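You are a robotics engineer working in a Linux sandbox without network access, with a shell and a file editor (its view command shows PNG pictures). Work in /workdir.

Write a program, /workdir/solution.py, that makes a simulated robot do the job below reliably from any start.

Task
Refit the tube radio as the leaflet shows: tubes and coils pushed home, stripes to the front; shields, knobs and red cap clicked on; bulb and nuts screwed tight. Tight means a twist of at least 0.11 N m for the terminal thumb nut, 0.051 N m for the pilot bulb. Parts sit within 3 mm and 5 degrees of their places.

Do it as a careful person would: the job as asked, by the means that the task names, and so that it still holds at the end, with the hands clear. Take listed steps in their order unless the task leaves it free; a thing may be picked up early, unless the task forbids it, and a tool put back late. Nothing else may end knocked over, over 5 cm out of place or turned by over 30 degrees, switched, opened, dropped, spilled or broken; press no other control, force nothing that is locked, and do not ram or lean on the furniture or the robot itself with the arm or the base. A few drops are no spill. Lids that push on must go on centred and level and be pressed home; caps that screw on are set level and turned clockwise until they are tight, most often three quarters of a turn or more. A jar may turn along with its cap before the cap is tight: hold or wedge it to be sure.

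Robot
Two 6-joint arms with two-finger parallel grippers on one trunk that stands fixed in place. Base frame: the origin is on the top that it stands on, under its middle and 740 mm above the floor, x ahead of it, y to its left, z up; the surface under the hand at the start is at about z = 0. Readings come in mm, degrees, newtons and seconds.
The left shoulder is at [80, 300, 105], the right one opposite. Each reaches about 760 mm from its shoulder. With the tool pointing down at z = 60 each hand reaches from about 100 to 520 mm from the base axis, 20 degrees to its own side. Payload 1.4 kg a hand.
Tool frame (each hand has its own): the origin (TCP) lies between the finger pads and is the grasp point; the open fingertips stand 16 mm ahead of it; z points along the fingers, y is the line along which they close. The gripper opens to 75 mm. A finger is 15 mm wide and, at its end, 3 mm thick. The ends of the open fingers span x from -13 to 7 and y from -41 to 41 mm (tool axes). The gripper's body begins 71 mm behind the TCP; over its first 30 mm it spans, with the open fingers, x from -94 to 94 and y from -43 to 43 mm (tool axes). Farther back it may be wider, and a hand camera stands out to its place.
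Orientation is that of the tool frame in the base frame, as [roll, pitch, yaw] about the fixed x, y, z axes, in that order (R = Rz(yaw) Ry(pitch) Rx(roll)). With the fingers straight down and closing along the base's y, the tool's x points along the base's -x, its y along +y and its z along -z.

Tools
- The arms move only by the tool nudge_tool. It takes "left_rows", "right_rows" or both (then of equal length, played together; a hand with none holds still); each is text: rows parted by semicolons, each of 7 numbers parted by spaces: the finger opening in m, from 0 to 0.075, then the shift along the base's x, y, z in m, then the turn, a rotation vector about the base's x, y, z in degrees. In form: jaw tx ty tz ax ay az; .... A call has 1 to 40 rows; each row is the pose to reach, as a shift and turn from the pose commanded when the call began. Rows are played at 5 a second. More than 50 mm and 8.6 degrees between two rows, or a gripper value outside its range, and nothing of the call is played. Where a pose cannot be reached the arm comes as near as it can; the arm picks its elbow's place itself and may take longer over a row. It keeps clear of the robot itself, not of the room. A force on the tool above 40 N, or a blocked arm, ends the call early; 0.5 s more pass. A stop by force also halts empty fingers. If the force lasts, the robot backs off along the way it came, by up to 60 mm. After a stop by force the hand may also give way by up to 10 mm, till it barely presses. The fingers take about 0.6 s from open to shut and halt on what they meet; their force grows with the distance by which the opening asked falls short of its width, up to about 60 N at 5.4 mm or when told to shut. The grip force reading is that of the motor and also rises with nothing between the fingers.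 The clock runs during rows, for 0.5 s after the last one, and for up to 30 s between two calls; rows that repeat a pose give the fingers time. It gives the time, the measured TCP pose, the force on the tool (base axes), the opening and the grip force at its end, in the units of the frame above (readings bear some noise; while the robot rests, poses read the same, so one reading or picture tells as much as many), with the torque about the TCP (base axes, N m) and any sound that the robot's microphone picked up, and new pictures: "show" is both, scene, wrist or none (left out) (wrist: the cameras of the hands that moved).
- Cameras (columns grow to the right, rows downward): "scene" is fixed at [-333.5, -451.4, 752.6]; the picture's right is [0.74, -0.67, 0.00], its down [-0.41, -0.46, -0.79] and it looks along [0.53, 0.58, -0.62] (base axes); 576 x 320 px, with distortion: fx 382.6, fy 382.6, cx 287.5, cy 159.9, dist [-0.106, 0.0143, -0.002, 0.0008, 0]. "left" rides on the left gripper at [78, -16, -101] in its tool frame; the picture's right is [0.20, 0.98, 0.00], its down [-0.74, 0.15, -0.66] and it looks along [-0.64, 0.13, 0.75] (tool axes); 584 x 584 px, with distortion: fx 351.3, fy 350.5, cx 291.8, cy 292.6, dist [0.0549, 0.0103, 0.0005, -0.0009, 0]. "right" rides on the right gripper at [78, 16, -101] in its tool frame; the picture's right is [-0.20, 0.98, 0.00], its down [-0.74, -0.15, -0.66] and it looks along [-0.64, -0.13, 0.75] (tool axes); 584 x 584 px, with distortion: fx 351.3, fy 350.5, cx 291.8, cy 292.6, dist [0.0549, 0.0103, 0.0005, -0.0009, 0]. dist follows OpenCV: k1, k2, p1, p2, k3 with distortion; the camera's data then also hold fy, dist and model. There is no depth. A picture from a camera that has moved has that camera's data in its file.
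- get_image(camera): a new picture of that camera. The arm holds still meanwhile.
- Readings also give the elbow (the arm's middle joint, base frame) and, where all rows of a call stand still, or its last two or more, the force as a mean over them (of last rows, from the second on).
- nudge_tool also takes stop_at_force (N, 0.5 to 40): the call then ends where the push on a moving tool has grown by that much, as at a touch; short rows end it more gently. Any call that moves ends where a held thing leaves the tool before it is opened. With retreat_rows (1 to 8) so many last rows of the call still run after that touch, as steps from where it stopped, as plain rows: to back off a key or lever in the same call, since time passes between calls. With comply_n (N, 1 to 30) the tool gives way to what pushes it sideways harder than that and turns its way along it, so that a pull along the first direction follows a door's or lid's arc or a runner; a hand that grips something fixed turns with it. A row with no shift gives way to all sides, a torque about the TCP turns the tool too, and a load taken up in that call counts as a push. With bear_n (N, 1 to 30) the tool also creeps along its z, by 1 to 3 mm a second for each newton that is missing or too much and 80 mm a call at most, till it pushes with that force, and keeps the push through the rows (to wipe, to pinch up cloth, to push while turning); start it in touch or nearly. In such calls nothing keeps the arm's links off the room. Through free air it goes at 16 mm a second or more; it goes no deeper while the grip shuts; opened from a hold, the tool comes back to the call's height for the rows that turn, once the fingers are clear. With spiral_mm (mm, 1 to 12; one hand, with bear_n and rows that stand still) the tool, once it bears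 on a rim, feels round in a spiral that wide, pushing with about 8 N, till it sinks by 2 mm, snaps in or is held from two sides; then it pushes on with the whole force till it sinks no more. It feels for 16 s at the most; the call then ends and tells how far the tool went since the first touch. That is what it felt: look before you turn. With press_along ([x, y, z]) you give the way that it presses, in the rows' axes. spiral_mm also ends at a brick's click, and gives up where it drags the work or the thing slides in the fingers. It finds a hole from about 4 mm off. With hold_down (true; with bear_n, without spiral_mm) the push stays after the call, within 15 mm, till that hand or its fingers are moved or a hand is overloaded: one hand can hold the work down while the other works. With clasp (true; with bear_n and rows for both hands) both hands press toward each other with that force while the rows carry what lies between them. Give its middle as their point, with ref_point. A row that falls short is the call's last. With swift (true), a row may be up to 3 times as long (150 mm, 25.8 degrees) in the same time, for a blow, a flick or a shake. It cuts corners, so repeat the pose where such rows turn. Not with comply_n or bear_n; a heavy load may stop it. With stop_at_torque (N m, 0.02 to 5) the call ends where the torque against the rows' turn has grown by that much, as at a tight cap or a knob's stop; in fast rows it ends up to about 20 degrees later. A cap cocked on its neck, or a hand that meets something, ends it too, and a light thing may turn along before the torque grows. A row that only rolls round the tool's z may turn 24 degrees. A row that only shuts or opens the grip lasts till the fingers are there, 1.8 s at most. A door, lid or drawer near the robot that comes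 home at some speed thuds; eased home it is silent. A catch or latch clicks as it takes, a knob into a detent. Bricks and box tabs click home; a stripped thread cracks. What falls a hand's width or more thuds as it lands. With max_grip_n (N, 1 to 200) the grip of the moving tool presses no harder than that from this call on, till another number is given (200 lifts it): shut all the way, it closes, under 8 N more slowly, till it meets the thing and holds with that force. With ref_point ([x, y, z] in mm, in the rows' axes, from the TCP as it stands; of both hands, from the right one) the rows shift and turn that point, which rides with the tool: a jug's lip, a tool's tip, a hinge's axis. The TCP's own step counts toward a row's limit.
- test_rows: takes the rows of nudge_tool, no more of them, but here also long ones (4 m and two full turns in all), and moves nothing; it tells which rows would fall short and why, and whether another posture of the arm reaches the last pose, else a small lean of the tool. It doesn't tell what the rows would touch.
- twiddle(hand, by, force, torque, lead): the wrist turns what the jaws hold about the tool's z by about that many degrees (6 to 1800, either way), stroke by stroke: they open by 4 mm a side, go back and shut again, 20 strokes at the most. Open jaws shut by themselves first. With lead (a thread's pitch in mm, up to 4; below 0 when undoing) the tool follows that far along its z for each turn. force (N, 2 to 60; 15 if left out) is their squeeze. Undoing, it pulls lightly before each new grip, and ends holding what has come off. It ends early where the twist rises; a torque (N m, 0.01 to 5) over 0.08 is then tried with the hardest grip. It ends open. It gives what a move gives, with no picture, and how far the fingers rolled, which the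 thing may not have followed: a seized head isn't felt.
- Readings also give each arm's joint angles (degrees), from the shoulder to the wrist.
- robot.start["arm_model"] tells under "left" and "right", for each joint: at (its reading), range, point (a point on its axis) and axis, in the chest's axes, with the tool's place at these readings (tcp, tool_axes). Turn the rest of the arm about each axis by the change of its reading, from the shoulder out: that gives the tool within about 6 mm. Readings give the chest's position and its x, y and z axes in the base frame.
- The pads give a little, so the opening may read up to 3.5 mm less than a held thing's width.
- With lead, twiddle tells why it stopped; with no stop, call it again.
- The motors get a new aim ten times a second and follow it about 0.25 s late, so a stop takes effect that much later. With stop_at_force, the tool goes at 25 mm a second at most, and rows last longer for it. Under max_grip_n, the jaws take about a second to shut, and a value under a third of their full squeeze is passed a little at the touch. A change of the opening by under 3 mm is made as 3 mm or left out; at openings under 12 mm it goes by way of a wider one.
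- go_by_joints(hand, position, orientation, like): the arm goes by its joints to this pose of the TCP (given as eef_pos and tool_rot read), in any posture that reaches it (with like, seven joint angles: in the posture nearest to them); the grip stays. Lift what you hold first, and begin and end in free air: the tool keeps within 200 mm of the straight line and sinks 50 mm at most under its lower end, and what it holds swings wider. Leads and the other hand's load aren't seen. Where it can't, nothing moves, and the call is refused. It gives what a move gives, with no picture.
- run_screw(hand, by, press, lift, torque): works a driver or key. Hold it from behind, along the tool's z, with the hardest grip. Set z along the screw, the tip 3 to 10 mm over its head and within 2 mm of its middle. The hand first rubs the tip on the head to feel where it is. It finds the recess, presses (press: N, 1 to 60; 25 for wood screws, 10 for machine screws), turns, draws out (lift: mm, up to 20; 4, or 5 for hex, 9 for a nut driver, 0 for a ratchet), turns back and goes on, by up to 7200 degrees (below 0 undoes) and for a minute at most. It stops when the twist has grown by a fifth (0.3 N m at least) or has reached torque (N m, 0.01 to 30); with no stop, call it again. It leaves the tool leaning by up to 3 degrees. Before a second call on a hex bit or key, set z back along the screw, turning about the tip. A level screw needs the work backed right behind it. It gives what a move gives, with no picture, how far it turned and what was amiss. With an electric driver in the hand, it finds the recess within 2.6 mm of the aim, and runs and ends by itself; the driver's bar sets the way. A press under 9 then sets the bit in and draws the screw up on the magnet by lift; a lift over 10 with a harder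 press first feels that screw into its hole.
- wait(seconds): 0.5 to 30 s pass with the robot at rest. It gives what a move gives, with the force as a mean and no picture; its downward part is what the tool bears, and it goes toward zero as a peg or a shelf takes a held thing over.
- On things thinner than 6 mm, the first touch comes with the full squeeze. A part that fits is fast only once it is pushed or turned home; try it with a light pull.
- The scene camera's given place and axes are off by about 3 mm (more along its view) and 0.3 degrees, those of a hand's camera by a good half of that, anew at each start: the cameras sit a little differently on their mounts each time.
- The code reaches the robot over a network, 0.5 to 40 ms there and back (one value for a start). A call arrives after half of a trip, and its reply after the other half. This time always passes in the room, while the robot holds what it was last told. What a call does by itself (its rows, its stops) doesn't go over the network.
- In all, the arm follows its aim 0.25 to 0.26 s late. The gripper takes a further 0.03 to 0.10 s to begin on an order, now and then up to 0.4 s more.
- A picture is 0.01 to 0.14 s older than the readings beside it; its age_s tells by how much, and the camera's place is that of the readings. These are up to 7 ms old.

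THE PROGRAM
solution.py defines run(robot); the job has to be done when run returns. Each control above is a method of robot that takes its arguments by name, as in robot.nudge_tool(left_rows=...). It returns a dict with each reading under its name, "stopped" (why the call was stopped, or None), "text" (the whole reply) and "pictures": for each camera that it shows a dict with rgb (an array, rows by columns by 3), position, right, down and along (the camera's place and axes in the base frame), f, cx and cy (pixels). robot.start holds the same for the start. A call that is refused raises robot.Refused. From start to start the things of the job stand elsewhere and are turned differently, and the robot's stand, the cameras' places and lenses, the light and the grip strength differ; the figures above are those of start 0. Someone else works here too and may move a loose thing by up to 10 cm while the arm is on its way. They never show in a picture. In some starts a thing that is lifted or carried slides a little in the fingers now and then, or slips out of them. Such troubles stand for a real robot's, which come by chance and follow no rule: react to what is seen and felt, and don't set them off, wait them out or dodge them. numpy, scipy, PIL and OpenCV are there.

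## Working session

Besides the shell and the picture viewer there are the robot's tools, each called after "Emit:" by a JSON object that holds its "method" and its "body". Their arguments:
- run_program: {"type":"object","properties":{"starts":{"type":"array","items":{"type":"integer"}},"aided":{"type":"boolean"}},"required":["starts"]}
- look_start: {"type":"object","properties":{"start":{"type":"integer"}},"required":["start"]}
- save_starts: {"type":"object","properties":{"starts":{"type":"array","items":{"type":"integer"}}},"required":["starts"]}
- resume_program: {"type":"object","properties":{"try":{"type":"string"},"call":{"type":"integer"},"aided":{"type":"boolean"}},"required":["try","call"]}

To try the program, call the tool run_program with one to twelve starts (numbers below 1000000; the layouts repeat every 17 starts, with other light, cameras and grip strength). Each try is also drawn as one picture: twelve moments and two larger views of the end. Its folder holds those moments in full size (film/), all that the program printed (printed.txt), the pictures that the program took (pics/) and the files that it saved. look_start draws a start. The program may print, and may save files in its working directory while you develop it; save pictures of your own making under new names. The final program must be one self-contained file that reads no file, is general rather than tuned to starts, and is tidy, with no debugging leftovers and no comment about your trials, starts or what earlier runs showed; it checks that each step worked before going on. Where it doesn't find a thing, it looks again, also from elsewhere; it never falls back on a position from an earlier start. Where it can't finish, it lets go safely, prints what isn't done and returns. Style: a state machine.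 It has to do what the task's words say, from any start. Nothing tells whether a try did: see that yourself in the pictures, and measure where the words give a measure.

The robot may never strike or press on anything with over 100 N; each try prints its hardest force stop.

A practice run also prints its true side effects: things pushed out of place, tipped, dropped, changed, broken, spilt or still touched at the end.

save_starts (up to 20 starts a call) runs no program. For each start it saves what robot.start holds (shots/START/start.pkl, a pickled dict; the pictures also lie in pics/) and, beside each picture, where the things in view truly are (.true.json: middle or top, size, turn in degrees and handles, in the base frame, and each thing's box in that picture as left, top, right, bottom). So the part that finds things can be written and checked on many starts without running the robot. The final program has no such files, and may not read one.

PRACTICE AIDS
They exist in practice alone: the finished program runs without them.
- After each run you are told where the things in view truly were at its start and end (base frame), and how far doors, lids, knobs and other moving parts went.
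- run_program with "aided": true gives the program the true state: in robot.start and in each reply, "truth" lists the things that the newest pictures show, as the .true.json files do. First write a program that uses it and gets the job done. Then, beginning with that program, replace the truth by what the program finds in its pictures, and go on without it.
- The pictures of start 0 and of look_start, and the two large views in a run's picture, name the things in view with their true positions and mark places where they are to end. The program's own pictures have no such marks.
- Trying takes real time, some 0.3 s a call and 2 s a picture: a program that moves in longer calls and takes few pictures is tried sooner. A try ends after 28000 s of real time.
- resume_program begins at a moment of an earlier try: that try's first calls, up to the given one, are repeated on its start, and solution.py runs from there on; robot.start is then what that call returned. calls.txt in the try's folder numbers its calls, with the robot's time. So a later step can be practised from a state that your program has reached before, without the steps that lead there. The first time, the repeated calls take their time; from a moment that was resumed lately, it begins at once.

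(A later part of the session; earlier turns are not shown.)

Emit:
{"method": "run_program", "body": {"starts": [215,212], "aided": true}}

```text
start 215: the program ran to its end; ended at 2407 s after 2654 calls; force stops 0; side effects: none; picture: runs/052_start215/film.png
truly, at the start (base frame, mm): terminal thumb nut middle [133.0, -47.0, 7.0], turned 123.0 degrees; terminal thumb nut middle [89.0, -154.0, 7.0], turned -24.0 degrees; pilot bulb middle [299.0, -654.0, 8.0], turned -120.0 degrees; red bulb cap middle [140.0, -606.0, 14.0], turned -83.0 degrees; large knob middle [415.0, -769.0, 10.0], turned -86.0 degrees; small knob middle [160.0, -764.0, 10.0], turned 129.0 degrees; red coil middle [379.0, -532.0, 41.0], turned -86.0 degrees; yellow coil middle [383.0, -592.0, 41.0], turned -86.0 degrees; blue coil middle [375.0, -472.0, 41.0], turned -86.0 degrees; slim tube middle [374.0, 135.0, 50.0], turned -115.0 degrees; slim tube middle [344.0, 72.0, 50.0], turned -115.0 degrees; tube shield middle [484.0, -675.0, 20.0], turned -110.0 degrees; tube shield middle [157.0, -512.0, 20.0], turned -103.0 degrees; power tube middle [452.0, 137.0, 62.0], turned -115.0 degrees; power tube middle [393.0, 10.0, 62.0], turned -115.0 degrees; rectifier tube middle [422.0, 74.0, 63.0], turned -115.0 degrees
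truly, at the end (base frame, mm): terminal thumb nut middle [257.0, -88.0, 63.0], turned 154.0 degrees; terminal thumb nut middle [257.0, -138.0, 63.0], turned 19.0 degrees; red bulb cap middle [257.0, -388.0, 70.0], turned -119.0 degrees; small knob middle [257.0, -198.0, 63.0], turned -167.0 degrees; large knob middle [257.0, -264.0, 63.0], turned -96.0 degrees; small knob middle [257.0, -328.0, 63.0], turned -42.0 degrees; red coil middle [323.0, -100.0, 71.0], turned -90.0 degrees; yellow coil middle [323.0, -240.0, 71.0], turned -91.0 degrees; blue coil middle [323.0, -380.0, 71.0], turned -90.0 degrees; tube shield middle [323.0, -310.0, 91.0], turned -128.0 degrees; tube shield middle [323.0, -170.0, 91.0], turned 60.0 degrees; power tube middle [392.0, -185.0, 92.0], turned -90.0 degrees; power tube middle [391.0, -110.0, 92.0], turned -90.0 degrees; rectifier tube middle [392.0, -265.0, 93.0], turned -90.0 degrees; coil holder middle [381.0, -557.0, 10.0], turned -86.0 degrees; radio chassis middle [325.0, -240.0, 53.0], turned -90.0 degrees
Looking from elsewhere, as there is no free way for the arm.
PICK: the thumb nut does not show under the hand.
The thumb nut is not where it was.
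The radio is refitted.

start 212: the program ran to its end; ended at 2460 s after 2801 calls; force stops 0; side effects: none; picture: runs/052_start212/film.png
truly, at the start (base frame, mm): terminal thumb nut middle [478.0, 248.0, 7.0], turned 165.0 degrees; terminal thumb nut middle [515.0, 435.0, 7.0], turned -120.0 degrees; pilot bulb middle [228.0, -333.0, 8.0], turned 147.0 degrees; small knob middle [426.0, -227.0, 10.0], turned 178.0 degrees; large knob middle [293.0, -412.0, 10.0], turned -77.0 degrees; small knob middle [498.0, -224.0, 10.0], turned 19.0 degrees; yellow coil middle [340.0, -217.0, 41.0], turned -74.0 degrees; slim tube middle [310.0, 513.0, 50.0], turned -95.0 degrees; slim tube middle [304.0, 443.0, 50.0], turned -95.0 degrees; tube shield middle [121.0, -133.0, 20.0], turned 17.0 degrees; tube shield middle [475.0, -102.0, 20.0], turned 86.0 degrees; power tube middle [383.0, 541.0, 62.0], turned -95.0 degrees; power tube middle [370.0, 402.0, 62.0], turned -95.0 degrees; rectifier tube middle [377.0, 471.0, 63.0], turned -95.0 degrees; tube holder middle [342.0, 475.0, 10.0], turned -95.0 degrees; coil holder middle [330.0, -184.0, 10.0], turned -74.0 degrees
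truly, at the end (base frame, mm): red bulb cap middle [257.0, 12.0, 70.0], turned -161.0 degrees; small knob middle [257.0, 72.0, 63.0], turned 39.0 degrees; red coil middle [323.0, 300.0, 71.0], turned -91.0 degrees; blue coil middle [323.0, 20.0, 71.0], turned -90.0 degrees; tube shield middle [323.0, 230.0, 91.0], turned -122.0 degrees; power tube middle [392.0, 290.0, 92.0], turned -90.0 degrees; power tube middle [392.0, 215.0, 92.0], turned -90.0 degrees; tube holder middle [342.0, 475.0, 10.0], turned -95.0 degrees; coil holder middle [330.0, -184.0, 10.0], turned -74.0 degrees; radio chassis middle [325.0, 160.0, 53.0], turned -90.0 degrees
PICK: the fingers do not get round the red coil.
The tube shield is not where it was.
The radio is refitted.
```

```bash
cd /workdir/runs; for s in 215 212; do echo == $s; grep -E "world|stock|TROUBLE|STOP|SHORT|refused" 052_start$s/log.txt | cut -c1-220; done; grep -n -B25 -A10 "do not get round" 052_start212/log.txt | cut -c1-200
```

```text
== 215
world [-3. 4. 0. 0. 0. 0.] [-30. -950. 740. 440.]
world [-0.9 -2.4 0. 0. 0. 0.3] [-30. -930. 730. 440.]
world [0.5 -0.9 0. 0. 0. -0.] [-60. -930. 730. 440.]
  stock +pilbul79 +thunut76 +thunut76 +blucoi72 +yelcoi71 +larkno71 +slitub65 +slitub63 +redcoi62 +smakno60 +smakno60 +powtub56 +tubshi55 +powtub52 +rectub50 +tubshi48 missing ['red cap']
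  stock missing ['red cap']
  stock missing ['red cap']
  stock missing ['red cap']
  stock missing ['red cap']
  stock +powtub53 +rectub50 -powtub52 -rectub50 missing ['red cap']
  stock +redcoi66 +larkno38![372. -432. 18.] -redcoi62 missing ['red cap']
  stock missing ['red cap']
  stock missing ['red cap']
  stock missing ['red cap']
  stock missing ['red cap']
  stock +smakno66 -smakno60 missing ['red cap']
  stock missing ['red cap']
  stock missing ['red cap']
  stock missing ['red cap']
  stock +tubshi49 -tubshi48 missing ['red cap']
  stock +redcap49 missing []
  stock +thunut82 -thunut76 missing []
  stock +thunut80 -thunut76 missing []
TROUBLE pick thumb nut Trouble('the thumb nut does not show under the hand')
  stock -thunut80 missing ['thumb nut']
  stock +thunut79![108. -90. 7.] missing []
  stock +thunut83![108. -90. 7.] -thunut79![108. -90. 7.] missing []
  stock +pilbul80 -pilbul79 missing []
  stock +redcap76 -redcap49 missing []
  stock +larkno79 -larkno71 missing []
  stock +smakno74 -smakno66 missing []
  stock +smakno80 -smakno60 missing []
  stock +blucoi69 -blucoi72 missing []
  stock +yelcoi72 -yelcoi71 missing []
  stock +redcoi70 -redcoi66 missing []
  stock +slitub64 -slitub65 missing []
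  stock +slitub54 -slitub63 missing []
  stock +tubshi55 -tubshi55 missing []
  stock +tubshi59![140. -620. 41.] -tubshi55![140. -620. 41.] missing []
  stock +tubshi50 -tubshi49 missing []
  stock +rectub51 -rectub50 missing []
  stock +powtub48 -powtub56 missing []
  stock +powtub52![179. 37. 56.] -powtub48![180. 40. 56.] missing []
  stock +powtub59 -powtub53 missing []
== 212
world [-22.1 47.1 0. 0. 0. -8.] [-30. -570. 780. 880.]
world [-1.6 2.5 0. 0. 0. -0.3] [-60. -540. 730. 840.]
world [0.1 0.2 0. 0. 0. 0.1] [-60. -530. 730. 850.]
  stock +thunut78 +redcap78 +larkno78 +thunut75 +yelcoi73 +smakno73 +smakno70 +pilbul70 +blucoi67 +redcoi65 +slitub64 +slitub63 +powtub58 +rectub56 +powtub52 +tubshi51 +tubshi33 missing []
  stock +thunut74 -thunut78 missing []
  stock +thunut76 -thunut75 missing []
  stock +pilbul78 -pilbul70 missing []
  stock +redcap66 -redcap78 missing []
  stock +larkno77 -larkno78 missing []
  stock +smakno67 -smakno73 missing []
  stock +smakno70 -smakno70 missing []
  stock +blucoi67 -blucoi67 missing []
  stock +yelcoi70 -yelcoi73 missing []
  stock +redcoi66 -redcoi65 missing []
TROUBLE pick red coil Trouble('the fingers do not get round the red coil')
  stock +redcoi66 -redcoi66 missing []
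  stock +slitub61 -slitub64 missing []
  stock +slitub59 -slitub63 missing []
  stock -tubshi51 missing ['tube shield']
  stock +tubshi46![411. -138. 20.] missing []
  stock +tubshi46![410. -138. 20.] -tubshi46![411. -138. 20.] missing []
  stock +tubshi44![141. 619. 41.] -tubshi46![140. 620. 41.] missing []
  stock +tubshi44 -tubshi33 missing []
  stock +tubshi44![179. -98. 41.] -tubshi44![180. -100. 41.] missing []
  stock +rectub41 -rectub56 missing []
  stock +powtub56 -powtub58 missing []
  stock +powtub52 -powtub52 missing []
376-  line [0.2 0.1 1.] trim [1.3 0.4 1.9] 1498
377-  feel 2 1 [0.9 -0.2 3.1]
378-   push 5 [-0.1 -0.3 0.6 -0.2 0.6] [-1.2 -1.6 2.9] 
379- FASTEN  1508.4 real 1463 cpu 96
380-   push 8 [-0.7 -0.7 -0.8 -0.2 0.7] [-1.4 -1.5 6.9] 
381-   push 12 [-1.2 -0.9 -2.3 -0.3 0.9] [-0.1 1.9 12.9] 
382-   push 16 [-2.2 -2.5 -3.8 -0.6 1.1] [-1.6 -1.3 13.9] 
383-  heard snap
384-   push 20 [-4.5 -5. -6.8 -1. 1.5] [-0.9 -0.6 19.4] snap
385-   push 3 [-0.6 -1.5 -0.7 0.1 0.4] [-1.4 -2.7 3.1] snap
386-   push 1 [-1.1 -1.2 0.2 -0.1 0.7] [-0.9 0. 1.2] snap
387- CHECK  1529.4 real 1488 cpu 96
388-  gauge 164 0.1 T[-0. 0. 0.] y-90/-90 t0/0
389-DONE 9 yellow coil 1530 True T[-0. 0. 0.] y-90/-90 t0/0
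390- CHOOSE s21 1530.1 real 1490 cpu 96
391- INSPECT  1530.1 real 1490 cpu 96
392-   look [323.6 -159.3 38.] (165, 'right', '[-162.7 3.9 131.8]')
393-   look [323.6 -159.3 38.] (166, 'right', '[-64. -5.4 198.9]')
394-  stock +redcoi66 -redcoi65 missing []
395-  insp 166 0.65 (0.66, '[-0.6 -0.7 0.]', 'T[1.3 0.5 0.] y-74/-90 t0/0')
396-  stripe 166 True T[1.3 0.5 0.] y-74/-75 t0/0
397- PLAN s22 1538.8 real 1496 cpu 98
398-MOVE red coil 1543 cost 3.7 left pitch 42 [323. -159.9 41.] -> [322.8 300.5 50.] True wider 0 cpu 0.1
399- PICK  1543.4 real 1499 cpu 98
400-  refit 167 [2. 1.4 -0.1 0. 0. 9.1] 0.72 True T[-0.8 -0.9 0.1] y-74/-66 t0/0
401:TROUBLE pick red coil Trouble('the fingers do not get round the red coil')
402- RECOVER  1564.0 real 1510 cpu 98
403- CHOOSE s23 1566.5 real 1511 cpu 98
404- INSPECT  1566.5 real 1511 cpu 98
405-   look [325. -158.6 37.9] (168, 'right', '[-152.7 -78.3 120.5]')
406-   look [325. -158.6 37.9] (169, 'right', '[-56. -25.6 199.7]')
407-  stock +redcoi66 -redcoi66 missing []
408-  insp 169 0.66 (0.66, '[-1.4 -0.8 0.1]', 'T[0.6 -0.1 0.] y-74/-90 t0/0')
409-  stripe 169 True T[0.6 -0.1 0.] y-74/-74 t0/0
410- PLAN s24 1578.7 real 1520 cpu 100
411-MOVE red coil 1583 cost 5.3 left pitch 36 [323.6 -159.4 41.] -> [322.8 300.5 50.] True wider 0 cpu 0.1
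```

View /workdir/runs/052_start215/film.png

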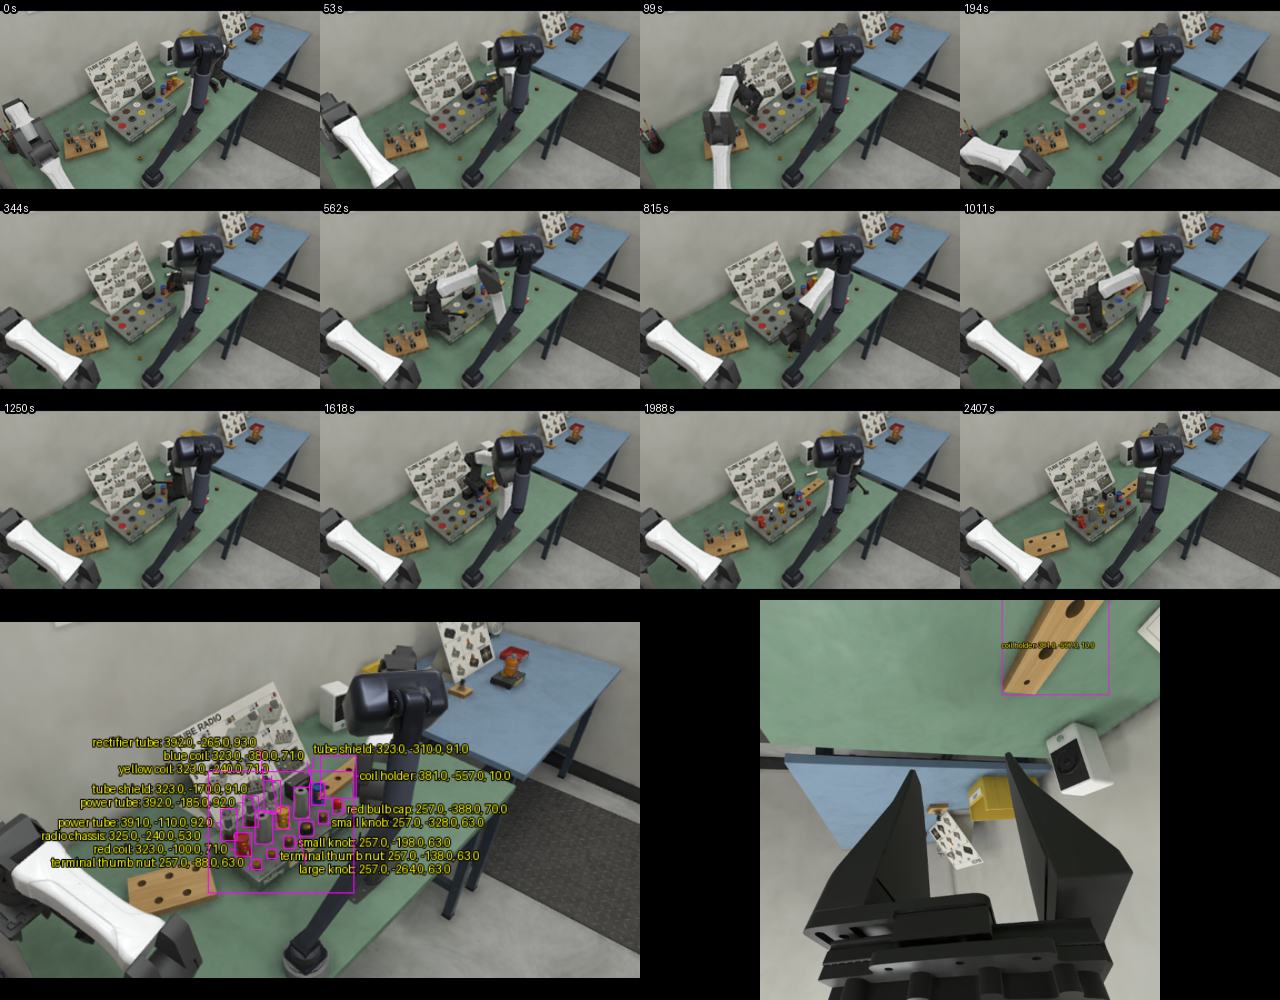

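```bash
cd /workdir; cat src/10_geometry.py src/20_kinematics.py src/25_contours.py src/30_things.py
```

```text
# ---------------------------------------------------------------------------------- geometry

UP = np.array([0.0, 0.0, 1.0])


def rot(axis, angle):
    """Turns about the coordinate axis 0, 1 or 2; angle may be an array."""
    angle = np.radians(angle)
    i, j = (axis + 1) % 3, (axis + 2) % 3
    out = np.zeros(np.shape(angle) + (3, 3))
    out[..., axis, axis] = 1
    out[..., i, i] = out[..., j, j] = np.cos(angle)
    out[..., j, i] = np.sin(angle)
    out[..., i, j] = -out[..., j, i]
    return out


def from_rotvec(vector):
    return Rotation.from_rotvec(np.array(vector, float), degrees=True).as_matrix()


def to_rotvec(matrix):
    return Rotation.from_matrix(matrix).as_rotvec(degrees=True)


def pose(place=(0, 0, 0), axes=np.eye(3)):
    place = np.asarray(place, float)
    out = np.zeros(np.broadcast_shapes(place.shape[:-1], axes.shape[:-2]) + (4, 4))
    out[..., :3, :3], out[..., :3, 3], out[..., 3, 3] = axes, place, 1
    return out


def turned(axes, vector):
    return np.einsum('...ij,...j->...i', axes, vector)


def inverse(frame):
    axes = np.swapaxes(frame[..., :3, :3], -1, -2)
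    return pose(-turned(axes, frame[..., :3, 3]), axes)


def placed(frame, points):
    """Points given in one frame, expressed in its parent."""
    return np.asarray(points, float) @ frame[:3, :3].T + frame[:3, 3]


def shifted(frame, shift):
    return pose(frame[..., :3, 3] + shift, frame[..., :3, :3])


def twisted(frame, twist):
    """The frame shifted by twist[:3] and turned on the spot by twist[3:]."""
    return pose(frame[:3, 3] + twist[:3], from_rotvec(twist[3:]) @ frame[:3, :3])


def twist_between(start, end):
    turn = to_rotvec(end[..., :3, :3] @ np.swapaxes(start[..., :3, :3], -1, -2))
    return np.concatenate([end[..., :3, 3] - start[..., :3, 3], turn], -1)


def length(vector):
    return np.linalg.norm(vector, axis=-1)


def unit(vector):
    return vector / np.maximum(length(vector), 1e-9)[..., None]


def heading(vector):
    return np.degrees(np.arctan2(vector[..., 1], vector[..., 0]))


def wrapped(angle):
    return (angle + 180) % 360 - 180


def angle_between(a, b):
    return np.degrees(np.arccos(np.clip(np.sum(a * b, -1), -1, 1)))


def ring(radius, height, angles):
    angles = np.radians(angles)
    return np.stack(np.broadcast_arrays(radius * np.cos(angles), radius * np.sin(angles),
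                                        height), -1).astype(float)


SPINS = pose(axes=rot(2, np.arange(0, 360, 10)))
# -------------------------------------------------------------------------------- kinematics

SHOULDER = {'left': np.array([60.0, 300.0, 105.0]), 'right': np.array([60.0, -300.0, 105.0])}
JOINT_AXES = (2, 1, 1, 1, 0, 2)
LINKS = np.array([[20, 0, 0], [0, 0, 264], [245, 0, 60], [0, 0, -74], [0, 0, 0],
                  [-44, 0, -166.3]])
LINK_MASSES = ((1, 1.47, (0, 0, 132)), (2, 0.98, (125, 0, 54)), (3, 0.47, (55, 0, -55)),
               (4, 0.4, (0, 0, -5)), (5, 0.7, (-15, 0, -75)))
JOINT_LOW = np.array([-145.0, -84, -53, -174, -84, -114])
JOINT_HIGH = np.array([145.0, 114, 81, -4.5, 84, 114])
STIFFNESS = np.radians([80.0, 80, 80, 10, 10, 10])  # N m per degree
SAG = (0.03, 0.05, 0.35, 0.7)  # degrees per N m that the middle joints' readings miss
FINGERS_DOWN = np.diag([-1.0, 1.0, -1.0])
REST = (337, 0, 15)  # from the shoulder to the TCP at rest, where its place is read true


def chain(hand, joints):
    """The pose of the TCP, and each link's origin and axes, for joint angles (..., 6)."""
    axes, place, origins, frames = np.eye(3), SHOULDER[hand], [], []
    for i, axis in enumerate(JOINT_AXES):
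        axes = axes @ rot(axis, joints[..., i])
        origins.append(np.broadcast_to(place, axes.shape[:-1]))
        frames.append(axes)
        place = place + axes @ LINKS[i]
    return pose(place, axes @ FINGERS_DOWN), origins, frames


def forward(hand, joints):
    return chain(hand, joints)[0]


def backward(hand, tool):
    """Joint angles for tool poses, elbow up; NaN where a pose is too far off."""
    axes = tool[..., :3, :3]
    wrist = tool[..., :3, 3] + axes @ LINKS[5] - SHOULDER[hand]
    swing = heading(wrist)
    rest = rot(2, -swing) @ axes @ FINGERS_DOWN
    lean = np.degrees(np.arcsin(np.clip(-rest[..., 1, 2], -1, 1)))
    pitch = np.arctan2(rest[..., 0, 2], rest[..., 2, 2])
    roll = np.degrees(np.arctan2(rest[..., 1, 0], rest[..., 1, 1]))
    out = length(wrist[..., :2]) + 74 * np.sin(pitch) - 20
    up = wrist[..., 2] + 74 * np.cos(pitch)
    upper, fore, span = LINKS[1, 2], length(LINKS[2]), np.hypot(out, up)
    span = np.where((span > 30) & (span < upper + fore - 0.5), span, np.nan)
    at_shoulder = np.arccos((upper ** 2 + span ** 2 - fore ** 2) / (2 * upper * span))
    at_elbow = np.arccos((upper ** 2 + fore ** 2 - span ** 2) / (2 * upper * fore))
    shoulder = np.degrees(np.arctan2(out, up) - at_shoulder)
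    elbow = 180 - np.degrees(at_elbow + np.arctan2(LINKS[2, 0], LINKS[2, 2]))
    return np.stack([swing, shoulder, elbow, np.degrees(pitch) - shoulder - elbow, lean, roll], -1)


def joint_room(joints):
    """Degrees left to the nearest joint limit; negative beyond one or out of reach."""
    return np.nan_to_num(np.minimum(joints - JOINT_LOW, JOINT_HIGH - joints).min(-1), nan=-99)


def joint_torques(hand, joints, force, point):
    """Torques (N m) about the joints from a force that acts at a point of the hand."""
    _, origins, frames = chain(hand, joints)
    return np.stack([np.sum(frames[i][..., axis] * np.cross(point - origins[i], force), -1) / 1000
                     for i, axis in enumerate(JOINT_AXES)], -1)


def flex(hand, tool, point):
    """How far, in mm per N, the readings overrun a point of the hand that pushes down."""
    levers = joint_torques(hand, backward(hand, tool), UP, point)
    return 1000 * levers[..., 1:5] ** 2 @ np.radians(SAG)


def weight_torques(hand, joints):
    _, origins, frames = chain(hand, joints)
    out = np.zeros(np.shape(joints))
    for link, mass, centre in LINK_MASSES:
        at = origins[link] + frames[link] @ centre
        for i in range(1, link + 1):
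            lever, axis = at - origins[i], frames[i][..., JOINT_AXES[i]]
            out[..., i] += 0.00981 * mass * (axis[..., 1] * lever[..., 0]
                                             - axis[..., 0] * lever[..., 1])
    return out


class Calibration:
    """Where a hand and its camera truly are, given the joint readings.

    The values are: shift (3) and tilt (2) of the arm's foot, joint offsets (6), sag per
    N m of weight (4) and play (4) of the middle joints, and the camera's twist on its mount (6).
    """
    EXPECTED = np.r_[0, 0, 0, 0, -0.95, 0, 0.25, -0.2, 0, 0, 0, SAG, np.full(4, 0.06), np.zeros(6)]
    SPREAD = np.r_[25, 25, 8, 0.15, 0.35, 3, 0.4, 0.35, 3, 3, 3, 0.02, 0.03, 0.1, 0.2,
                   np.full(4, 0.08), 1.5, 1.5, 1.5, 0.12, 0.12, 0.12]
    NOISE = np.diag([0.3, 0.3, 0.2, 0.07, 0.07, 0.07]) ** 2

    def __init__(self, hand, given_mount):
        self.hand, self.given_mount = hand, given_mount
        self.values = self.EXPECTED.copy()
        self.covariance = np.diag(self.SPREAD ** 2)
        self.sightings = []

    def foot(self, values):
        axes = from_rotvec([values[3], values[4], 0])
        return pose(values[:3] + SHOULDER[self.hand] - axes @ SHOULDER[self.hand], axes)

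    def bend(self, joints, values):
        load = weight_torques(self.hand, joints)
        return (values[5:11] + np.r_[0, values[11:15], 0] * load
                + np.r_[0, values[15:19], 0] * np.tanh(load / 0.05))

    def tool(self, joints, values=None):
        values = self.values if values is None else values
        return self.foot(values) @ forward(self.hand, joints + self.bend(joints, values))

    def links(self, joints):
        """The true poses of the tool and of each link."""
        tool = self.tool(joints)
        true = backward(self.hand, tool)
        _, origins, frames = chain(self.hand, np.where(np.isnan(true), joints, true))
        return tool, [pose(*link) for link in zip(origins, frames)]

    def mount(self, values=None):
        return twisted(self.given_mount, (self.values if values is None else values)[19:])

    def joints(self, tool):
        """The readings at which the hand truly has these poses."""
        true = backward(self.hand, inverse(self.foot(self.values)) @ tool)
        return true - self.bend(true - self.values[5:11], self.values)

    def sensitivity(self, joints):
        """The camera's poses at these readings and their change with each value."""
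        def camera(values):
            return self.tool(joints, values) @ self.mount(values)
        now = camera(self.values)
        steps = np.eye(len(self.values)) * 1e-3
        return now, np.stack([twist_between(now, camera(self.values + s)) for s in steps], -1) * 1e3

    def doubt(self, joints):
        """Covariance of the camera's pose at these readings."""
        change = self.sensitivity(joints)[1]
        return change @ self.covariance @ np.swapaxes(change, -1, -2) + self.NOISE

    def learn(self, joints, camera, covariance):
        """Take in one more measured camera pose."""
        whiten = np.linalg.inv(np.linalg.cholesky(covariance + self.NOISE))
        self.sightings.append((joints, camera, whiten))
        self.solve()

    def solve(self):
        joints, cameras, whiten = (np.array(column) for column in zip(*self.sightings))
        for step in range(3):
            now, change = self.sensitivity(joints)
            miss, change = turned(whiten, twist_between(now, cameras)), whiten @ change
            robust = step > 0 or len(joints) > 6
            weight = 1 / (1 + robust * np.sum(miss ** 2, -1) / 30)
            normal = np.einsum('n,nij,nik->jk', weight, change, change) + np.diag(self.SPREAD ** -2)
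            pull = (np.einsum('n,nij,ni->j', weight, change, miss)
                    + (self.EXPECTED - self.values) / self.SPREAD ** 2)
            heights = [self.rest_error(self.values + s)[2] / 0.4 for s in np.eye(len(pull) + 1, len(pull)) * 1e-3]
            slope = (heights[:-1] - heights[-1]) * 1e3
            self.covariance = np.linalg.inv(normal + np.outer(slope, slope))
            self.values = self.values + self.covariance @ (pull - slope * heights[-1])

    def rest_error(self, values):
        rest = pose(SHOULDER[self.hand] + REST, FINGERS_DOWN)
        return (self.tool(backward(self.hand, rest), values) - rest)[:3, 3]

    def holds_for(self, joints):
        """Stretched or folded far, an arm with a large error in its wrist does not follow the model."""
        shift = -self.rest_error(np.pad(self.values[8:11], (8, 14)))
        return np.abs(backward(self.hand, shifted(forward(self.hand, joints), shift)) - joints).max(-1) < 8

    def landmarks(self):
        """Points on the table under the hand at rest: by the readings, and by this calibration."""
        under, angles = (SHOULDER[self.hand] + REST) * (1, 1, 0), np.arange(0, 360, 90)
        true = under + self.rest_error(self.values) * (1, 1, 0)
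        return under + ring(60, 0, angles), true + ring(60, 0, angles + self.values[5])

    def move_world(self, change):
        """Shift and turn, on the table, all that the arm has seen."""
        back = np.kron(np.eye(2), change[:3, :3].T)
        self.sightings = [(joints, change @ camera, whiten @ back) for joints, camera, whiten in self.sightings]
        self.values[:3] = placed(change, SHOULDER[self.hand] + self.values[:3]) - SHOULDER[self.hand]
        self.values[5] += heading(change[:3, 0])
        self.solve()
# ---------------------------------------------------------------------------------- contours
# A contour is a tuple of arrays: points, tangents, outward directions, and the colour classes
# on their inner and outer side.

TABLE_GREEN = np.array([100.0, 135.0, 110.0])
# Ranges of hue, saturation and brightness once the table has its usual green. They may overlap.
COLOURS = {'table': ((118, 160), (0.17, 0.4), (42, 230)),
           'wood': ((31, 48), (0.33, 0.55), (68, 999)),
           'red': ((-18, 16), (0.42, 1), (50, 999)),
           'yellow': ((35, 62), (0.56, 1), (60, 999)),
           'blue': ((200, 290), (0.2, 1), (35, 999)),
           'brown': ((-15, 35), (0.2, 0.8), (20, 130)),
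           'brass': ((38, 90), (0.52, 1), (35, 999)),
           'copper': ((-60, 29), (0.2, 1), (45, 999)),
           'dark': ((-60, 300), (0, 1), (0, 66)),
           'grey': ((-60, 300), (0, 0.165), (45, 999)),
           'pale': ((-60, 118), (0, 0.3), (80, 999)),
           'white': ((-60, 300), (0, 0.2), (140, 999))}


@lru_cache(None)
def bits(names):
    return sum(1 << [*COLOURS, 'any'].index(name) for name in names.split())


def circle(radius, height, inner, outer, count, centre=(0, 0)):
    angles = np.arange(count) * 360 / count
    return (ring(radius, height, angles) + (*centre, 0), ring(1, 0, angles + 90), ring(1, 0, angles),
            np.full(count, bits(inner)), np.full(count, bits(outer)))


def stroke(start, end, outward, inner, outer, count):
    along = np.subtract(end, start)
    return (start + np.outer((np.arange(count) + 1) / (count + 1), along), np.tile(along, (count, 1)),
            np.tile(outward, (count, 1)), np.full(count, bits(inner)), np.full(count, bits(outer)))


def joined(contours):
    return tuple(np.concatenate(column) for column in zip(*contours))


def only(contour, keep):
    return tuple(column[keep] for column in contour)
# ------------------------------------------------------------------------------------- parts
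# A part's frame has z along its axis, the origin in the foot of its body and the stripe at -x.
# On a mirroring face, marked 'any', edges count whatever colour they show.
# The chassis' frame has its origin in the middle of the top plate and its front at -x.

@dataclass(eq=False)
class Kind:
    name: str
    outline: tuple       # (radius, height, colours up to the next corner), from the foot up
    grips: tuple = ()    # (height on the part, how far that point is ahead of the TCP)
    seat: float = 0.0    # height of its foot over the plate when it is home
    entry: float = 0.0   # ... when it first meets its socket
    clear: float = 0.0   # ... when it passes over all that it encloses
    stripe: tuple = ()   # (colour, top); it is 4 mm wide and begins at the foot
    pins: float = 0.0    # their length
    glass: tuple = ()    # (radius, height) of a clear envelope
    post: float = 0.0    # radius of what stands on the plate to take it
    twist: float = 0.0   # N m that count as tight
    crease: float = -1.0  # height of a blunt corner that shows as an edge
    side_grips: tuple = ()  # more heights at which it can be taken from the side
    when_lying: 'Kind' = None  # its looks then, if they differ

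    def __post_init__(self):
        self.corners = np.array([corner[:2] for corner in self.outline], float)
        self.colours = np.array([bits(corner[2]) for corner in self.outline[:-1]])
        self.sides = np.diff(self.corners, axis=0)
        self.normals = unit(self.sides)[:, ::-1] * (1, -1)
        self.hull = np.array([*self.corners, *self.glass, (10 * (self.pins > 0), -self.pins)])
        self.radius, self.height = self.hull.max(0)
        self.middle, self.length = UP * (self.height - self.pins) / 2, self.height + self.pins
        self.opening, self.rise = 2 * self.radius + 12, max(0, self.clear - 35)
        self.gap, self.squat = self.entry - self.seat, self.height < 2 * self.radius
        lying = min((self.resting(tilt) for tilt in np.arange(75, 105, 0.5)),
                    key=lambda frame: placed(frame, self.middle)[2] + 3 * abs(frame[2, 2]))
        self.rests = self.resting(0), lying, self.resting(180)
        at, side = (np.repeat(column, 9, 0) for column in self.spread(self.radius / 5 + self.height / 25))
        angle = np.arange(len(side)) * 41.7
        colours = self.colours[side] & ~bits('any')
        weights = at[:, 0] / np.sqrt((colours[:, None] == colours) @ at[:, 0])
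        self.skin = only((ring(*at.T, angle), ring(*self.normals[side].T, angle), colours, weights), colours > 0)

    def looks(self, frame):
        return self.when_lying if self.when_lying and abs(frame[2, 2]) < 0.5 else self

    def resting(self, tilt):
        """Its frame when it rests at this tilt with its middle over the origin."""
        frame = pose(axes=rot(1, tilt)) @ pose(-self.middle)
        return shifted(frame, -self.extent(frame)[0] * UP)

    def extent(self, frame):
        """The heights of its lowest and highest point."""
        heights = frame[2, 3] + self.hull[:, 1] * frame[2, 2]
        radii = self.hull[:, 0] * length(frame[2, :2])
        return np.min(heights - radii), np.max(heights + radii)

    def spheres(self):
        size = min(self.radius, self.height / 2)
        heights = np.linspace(size - self.pins, self.height - size, int(self.height / size) + 1)
        return np.array([(0, 0, height, self.radius + 1) for height in heights])

    def spread(self, spacing):
        """Points spread evenly along the outline, with the side that each lies on."""
        ends = np.r_[0, np.cumsum(length(self.sides))]
        at = np.interp(np.arange(spacing / 2, ends[-1], spacing), ends, np.arange(len(ends)))
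        side = at.astype(int)
        return self.corners[side] + self.sides[side] * (at % 1)[:, None], side

    def showing(self, points, eye):
        """Which points the part does not hide: their rays meet none of its cones."""
        points, rays = points[:, None], unit(eye - points)[:, None]
        across, up = self.normals[:, 0] ** 2, self.normals[:, 1]
        level = np.sum(self.normals * self.corners[:-1], 1) - up * points[..., 2]
        a = across * length(rays[..., :2]) ** 2 - (up * rays[..., 2]) ** 2 + 1e-12
        b = across * np.sum((points * rays)[..., :2], -1) + level * up * rays[..., 2]
        c = across * length(points[..., :2]) ** 2 - level ** 2
        steps = (np.multiply.outer((-1, 1), np.sqrt(np.maximum(b * b - a * c, 0))) - b) / a
        hits = points + steps[..., None] * rays
        hits = np.stack([length(hits[..., :2]), hits[..., 2]], -1) - self.corners[:-1]
        along = np.sum(hits * self.sides, -1) / length(self.sides) ** 2
        met = (np.abs(np.sum(hits * self.normals, -1)) < 0.01) & (np.abs(along - 0.5) < 0.5)
        return ~(met & (steps > 0.5)).any((0, 2))

    def contour(self, eye, spacing=1.5):
        """Its silhouette and the plain edges within it, as seen from the eye."""
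        at, side = self.spread(spacing)
        normal = self.normals[side]
        cosine = np.sum(normal * (at - (0, eye[2])), 1) / (normal[:, 0] * length(eye[:2]) + 1e-9)
        at, side, normal, cosine = only((at, side, normal, cosine), np.abs(cosine) < 0.9)
        contours = [(ring(*at.T, angle), ring(*self.sides[side].T, angle), ring(*normal.T, angle),
                     self.colours[side], np.full(len(side), bits('any')))
                    for angle in heading(eye) + np.outer((-1, 1), np.degrees(np.arccos(cosine)))]
        counts = (2 * np.pi * self.corners[1:-1, 0] / spacing).astype(int)
        above = np.repeat(np.arange(len(counts)), counts) + 1
        angle = np.concatenate([np.linspace(0, 360, count, endpoint=False) for count in counts])
        points, tangents = ring(*self.corners[above].T, angle), ring(1, 0, angle + 90)
        lower, upper = (ring(*self.normals[side].T, angle) for side in (above - 1, above))
        slants = [np.sum(normal * unit(eye - points), 1) for normal in (lower, upper)]
        first, second = self.colours[above - 1], self.colours[above]
        anything = np.full(len(above), bits('any'))
        contours.append(only((points, tangents, lower + upper, np.where(slants[0] > 0, first, second), anything),
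                             slants[0] * slants[1] < 0))
        plain = (first & second == 0) | (np.sum(lower * upper, 1) < 0.4) | (self.corners[above, 1] == self.crease)
        contours.append(only((points, tangents, ring(*self.sides[above].T, angle), first,
                              np.where(second, second, anything)), plain & (np.minimum(*slants) > 0.2)))
        contour = joined(contours)
        return only(contour, (contour[3] > 0) & self.showing(contour[0], eye))


def coil(colour, stripe):
    wound = colour + ' copper'
    outline = ((0, 0, colour), (15.6, 0, colour), (16, 15, wound), (16.4, 17, wound),
               (16.4, 45, colour), (16, 52, ''), (18, 52, colour), (18, 56, colour),
               (13, 56, colour), (13, 52, colour), (0, 52))
    with_pins = ((0, -14, ''), (8.5, -14, 'grey dark pale brown wood'), (8.5, 0, colour), *outline[1:])
    return Kind(colour + ' coil', outline, ((48, 0), (50, 8)), 0, 14, 14, (stripe, 13), 14,
                side_grips=(8, 28), when_lying=Kind('lying coil', with_pins))


def knob(name, colour, skirt, inlay):
    outline = ((0, 0, ''), (3.3, 0, colour), (skirt, 0, colour), (skirt, 2.5, colour),
               (skirt - 1, 3.5, colour), (skirt - 1.7, 18, colour), (skirt - 2.5, 19.4, colour + ' wood grey'),
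               (inlay, 19.4, 'brass'), (inlay - 0.5, 20, 'brass'), (0, 20.1))
    return Kind(name, outline, ((12, 9), (14, 11)), 3, 16, 16, post=5)


def tube(name, colour, stripe, base, mica, silver, glass, *grips):
    """mica: the discs' radius and heights; silver: the corners of the mirrored top."""
    disc, low, high = mica
    outline = ((0, 0, colour), (base, 0, colour), (base, 23, ''), (4, 24, ''), (4, low, ''),
               (disc, low, ''), (disc / 2, low + 0.5, ''), (disc / 2, high - 0.5, ''),
               (disc, high, 'grey'), (0, high, ''), (0, silver[0][1], ''),
               *((*corner, 'grey') for corner in silver))
    return Kind(name, outline, grips, 0, 14, 14, (stripe, 21), 14, glass, side_grips=(14, grips[0][0] - 14))


LIGHT = 'pale grey'
NUT = Kind('thumb nut', ((2.8, 7, ''), (2.8, 0, 'brass'), (8, 0, 'brass'), (8, 3, 'brass'),
                         (11, 4.6, 'brass'), (10.8, 14, 'brass'), (2.8, 14, ''), (2.8, 7)),
           ((9, 10), (10, 12)), 6, 19, 19, post=7, twist=0.11, crease=3)
BULB = Kind('pilot bulb', ((0, 0, 'brass'), (2.5, 0, 'brass'), (4.2, 2, 'brass'), (4.2, 10, 'brass'),
                           (5.8, 10, 'brass'), (6, 12, 'pale'), (7.5, 15, 'pale'),
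                           (7.5, 24, 'pale'), (5.5, 28.5, 'pale'), (0, 30)),
            ((20, 9), (21, 14)), 2, 12, 12, post=10.5, twist=0.051)
CAP = Kind('red cap', ((0, 12, ''), (11, 12, ''), (11, 0, ''), (13.5, 0, 'grey any'), (13.3, 12, 'red'),
                       (12.7, 29, 'red'), (10.5, 36, 'red'), (0, 39)),
           ((22, 6), (23, 11)), 0, 12, 33, crease=36, side_grips=(8,))
# The upright faces of a shield mirror what it rests on.
LYING_SHIELD = Kind('lying shield', ((0, 0, 'dark grey'), (19.7, 0, 'grey'), (19.5, 77, 'grey table'),
                                     (16.5, 82, 'table wood'), (6.8, 82, 'dark grey'), (0, 82)), crease=82)
SHIELD = Kind('tube shield', ((0, 0, 'dark grey'), (19.7, 0, 'any'), (19.5, 77, 'grey table any'),
                              (16.5, 82, 'grey pale brown'), (6.8, 82, 'dark table'), (0, 82)),
              ((62, 2), (64, 9), (42, 4)), 0, 7, 75, post=18, side_grips=(10, 26, 72),
              crease=82, when_lying=LYING_SHIELD)
SMALL_KNOB = knob('small knob', 'brown', 13.3, 6.3)
LARGE_KNOB = knob('large knob', 'dark', 19.3, 9.7)
RED_COIL, YELLOW_COIL, BLUE_COIL = coil('red', LIGHT), coil('yellow', 'dark'), coil('blue', LIGHT)
SLIM_TUBE = tube('slim tube', 'dark', LIGHT, 14, (10, 30, 57), ((11.5, 67), (7, 72.5), (0, 74)),
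                 ((13.5, 60),), (52, 0), (46, 6))
POWER_TUBE = tube('power tube', 'brown', LIGHT, 16, (13.5, 36, 75), ((13, 89), (8, 96), (0, 97)),
                  ((20, 58), (18, 68), (12.5, 88)), (60, 0))
RECTIFIER = tube('rectifier tube', LIGHT, 'red', 16, (15.5, 37, 78), ((12.5, 94.5), (6, 99.5), (0, 100)),
                 ((22, 62), (23, 74), (20, 87)), (74, 0))

PLATE_HEIGHT, HOLDER_HEIGHT = 50.0, 20.0
HOLDER_SIZES = np.array([(230, 64), (64, 230), (210, 130), (130, 210)])
# The leaflet's steps in their order, with each part's place on the plate.
LEAFLET = (((NUT, (-70, 152)), (NUT, (-70, 102))),
           ((BULB, (-70, -148)),),
           ((CAP, (-70, -148)),),
           ((LARGE_KNOB, (-70, -24)), (SMALL_KNOB, (-70, 42)), (SMALL_KNOB, (-70, -88))),
           ((BLUE_COIL, (-4, -140)), (YELLOW_COIL, (-4, 0)), (RED_COIL, (-4, 140))),
           ((SLIM_TUBE, (-4, -70)), (SLIM_TUBE, (-4, 70))),
           ((SHIELD, (-4, 70)), (SHIELD, (-4, -70))),
           ((RECTIFIER, (64, -25)),),
           ((POWER_TUBE, (64, 55)), (POWER_TUBE, (64, 130))))
STEPS = sum(LEAFLET, ())


@dataclass(eq=False)
class Part:
    kind: Kind
    frame: np.ndarray
    sureness: float
    stripe_seen: bool = False
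    handled: bool = False
    step: tuple = None   # the step in whose place it sits, loosely or fitted
    fastenings: int = 0  # how often it was pressed or screwed there
    fast: bool = False   # whether it clicked or got tight

    @property
    def lying(self):
        return abs(self.frame[2, 2]) < 0.7

    @property
    def middle(self):
        return placed(self.frame, self.kind.middle)

    def block(self):
        return column(self.frame, self.kind.radius, -self.kind.pins, self.kind.height)

    def overlaps(self, other):
        return clearance(moved_spheres(self.frame, self.kind.spheres() * (1, 1, 1, 0.5)), [other.block()]) < 0
```

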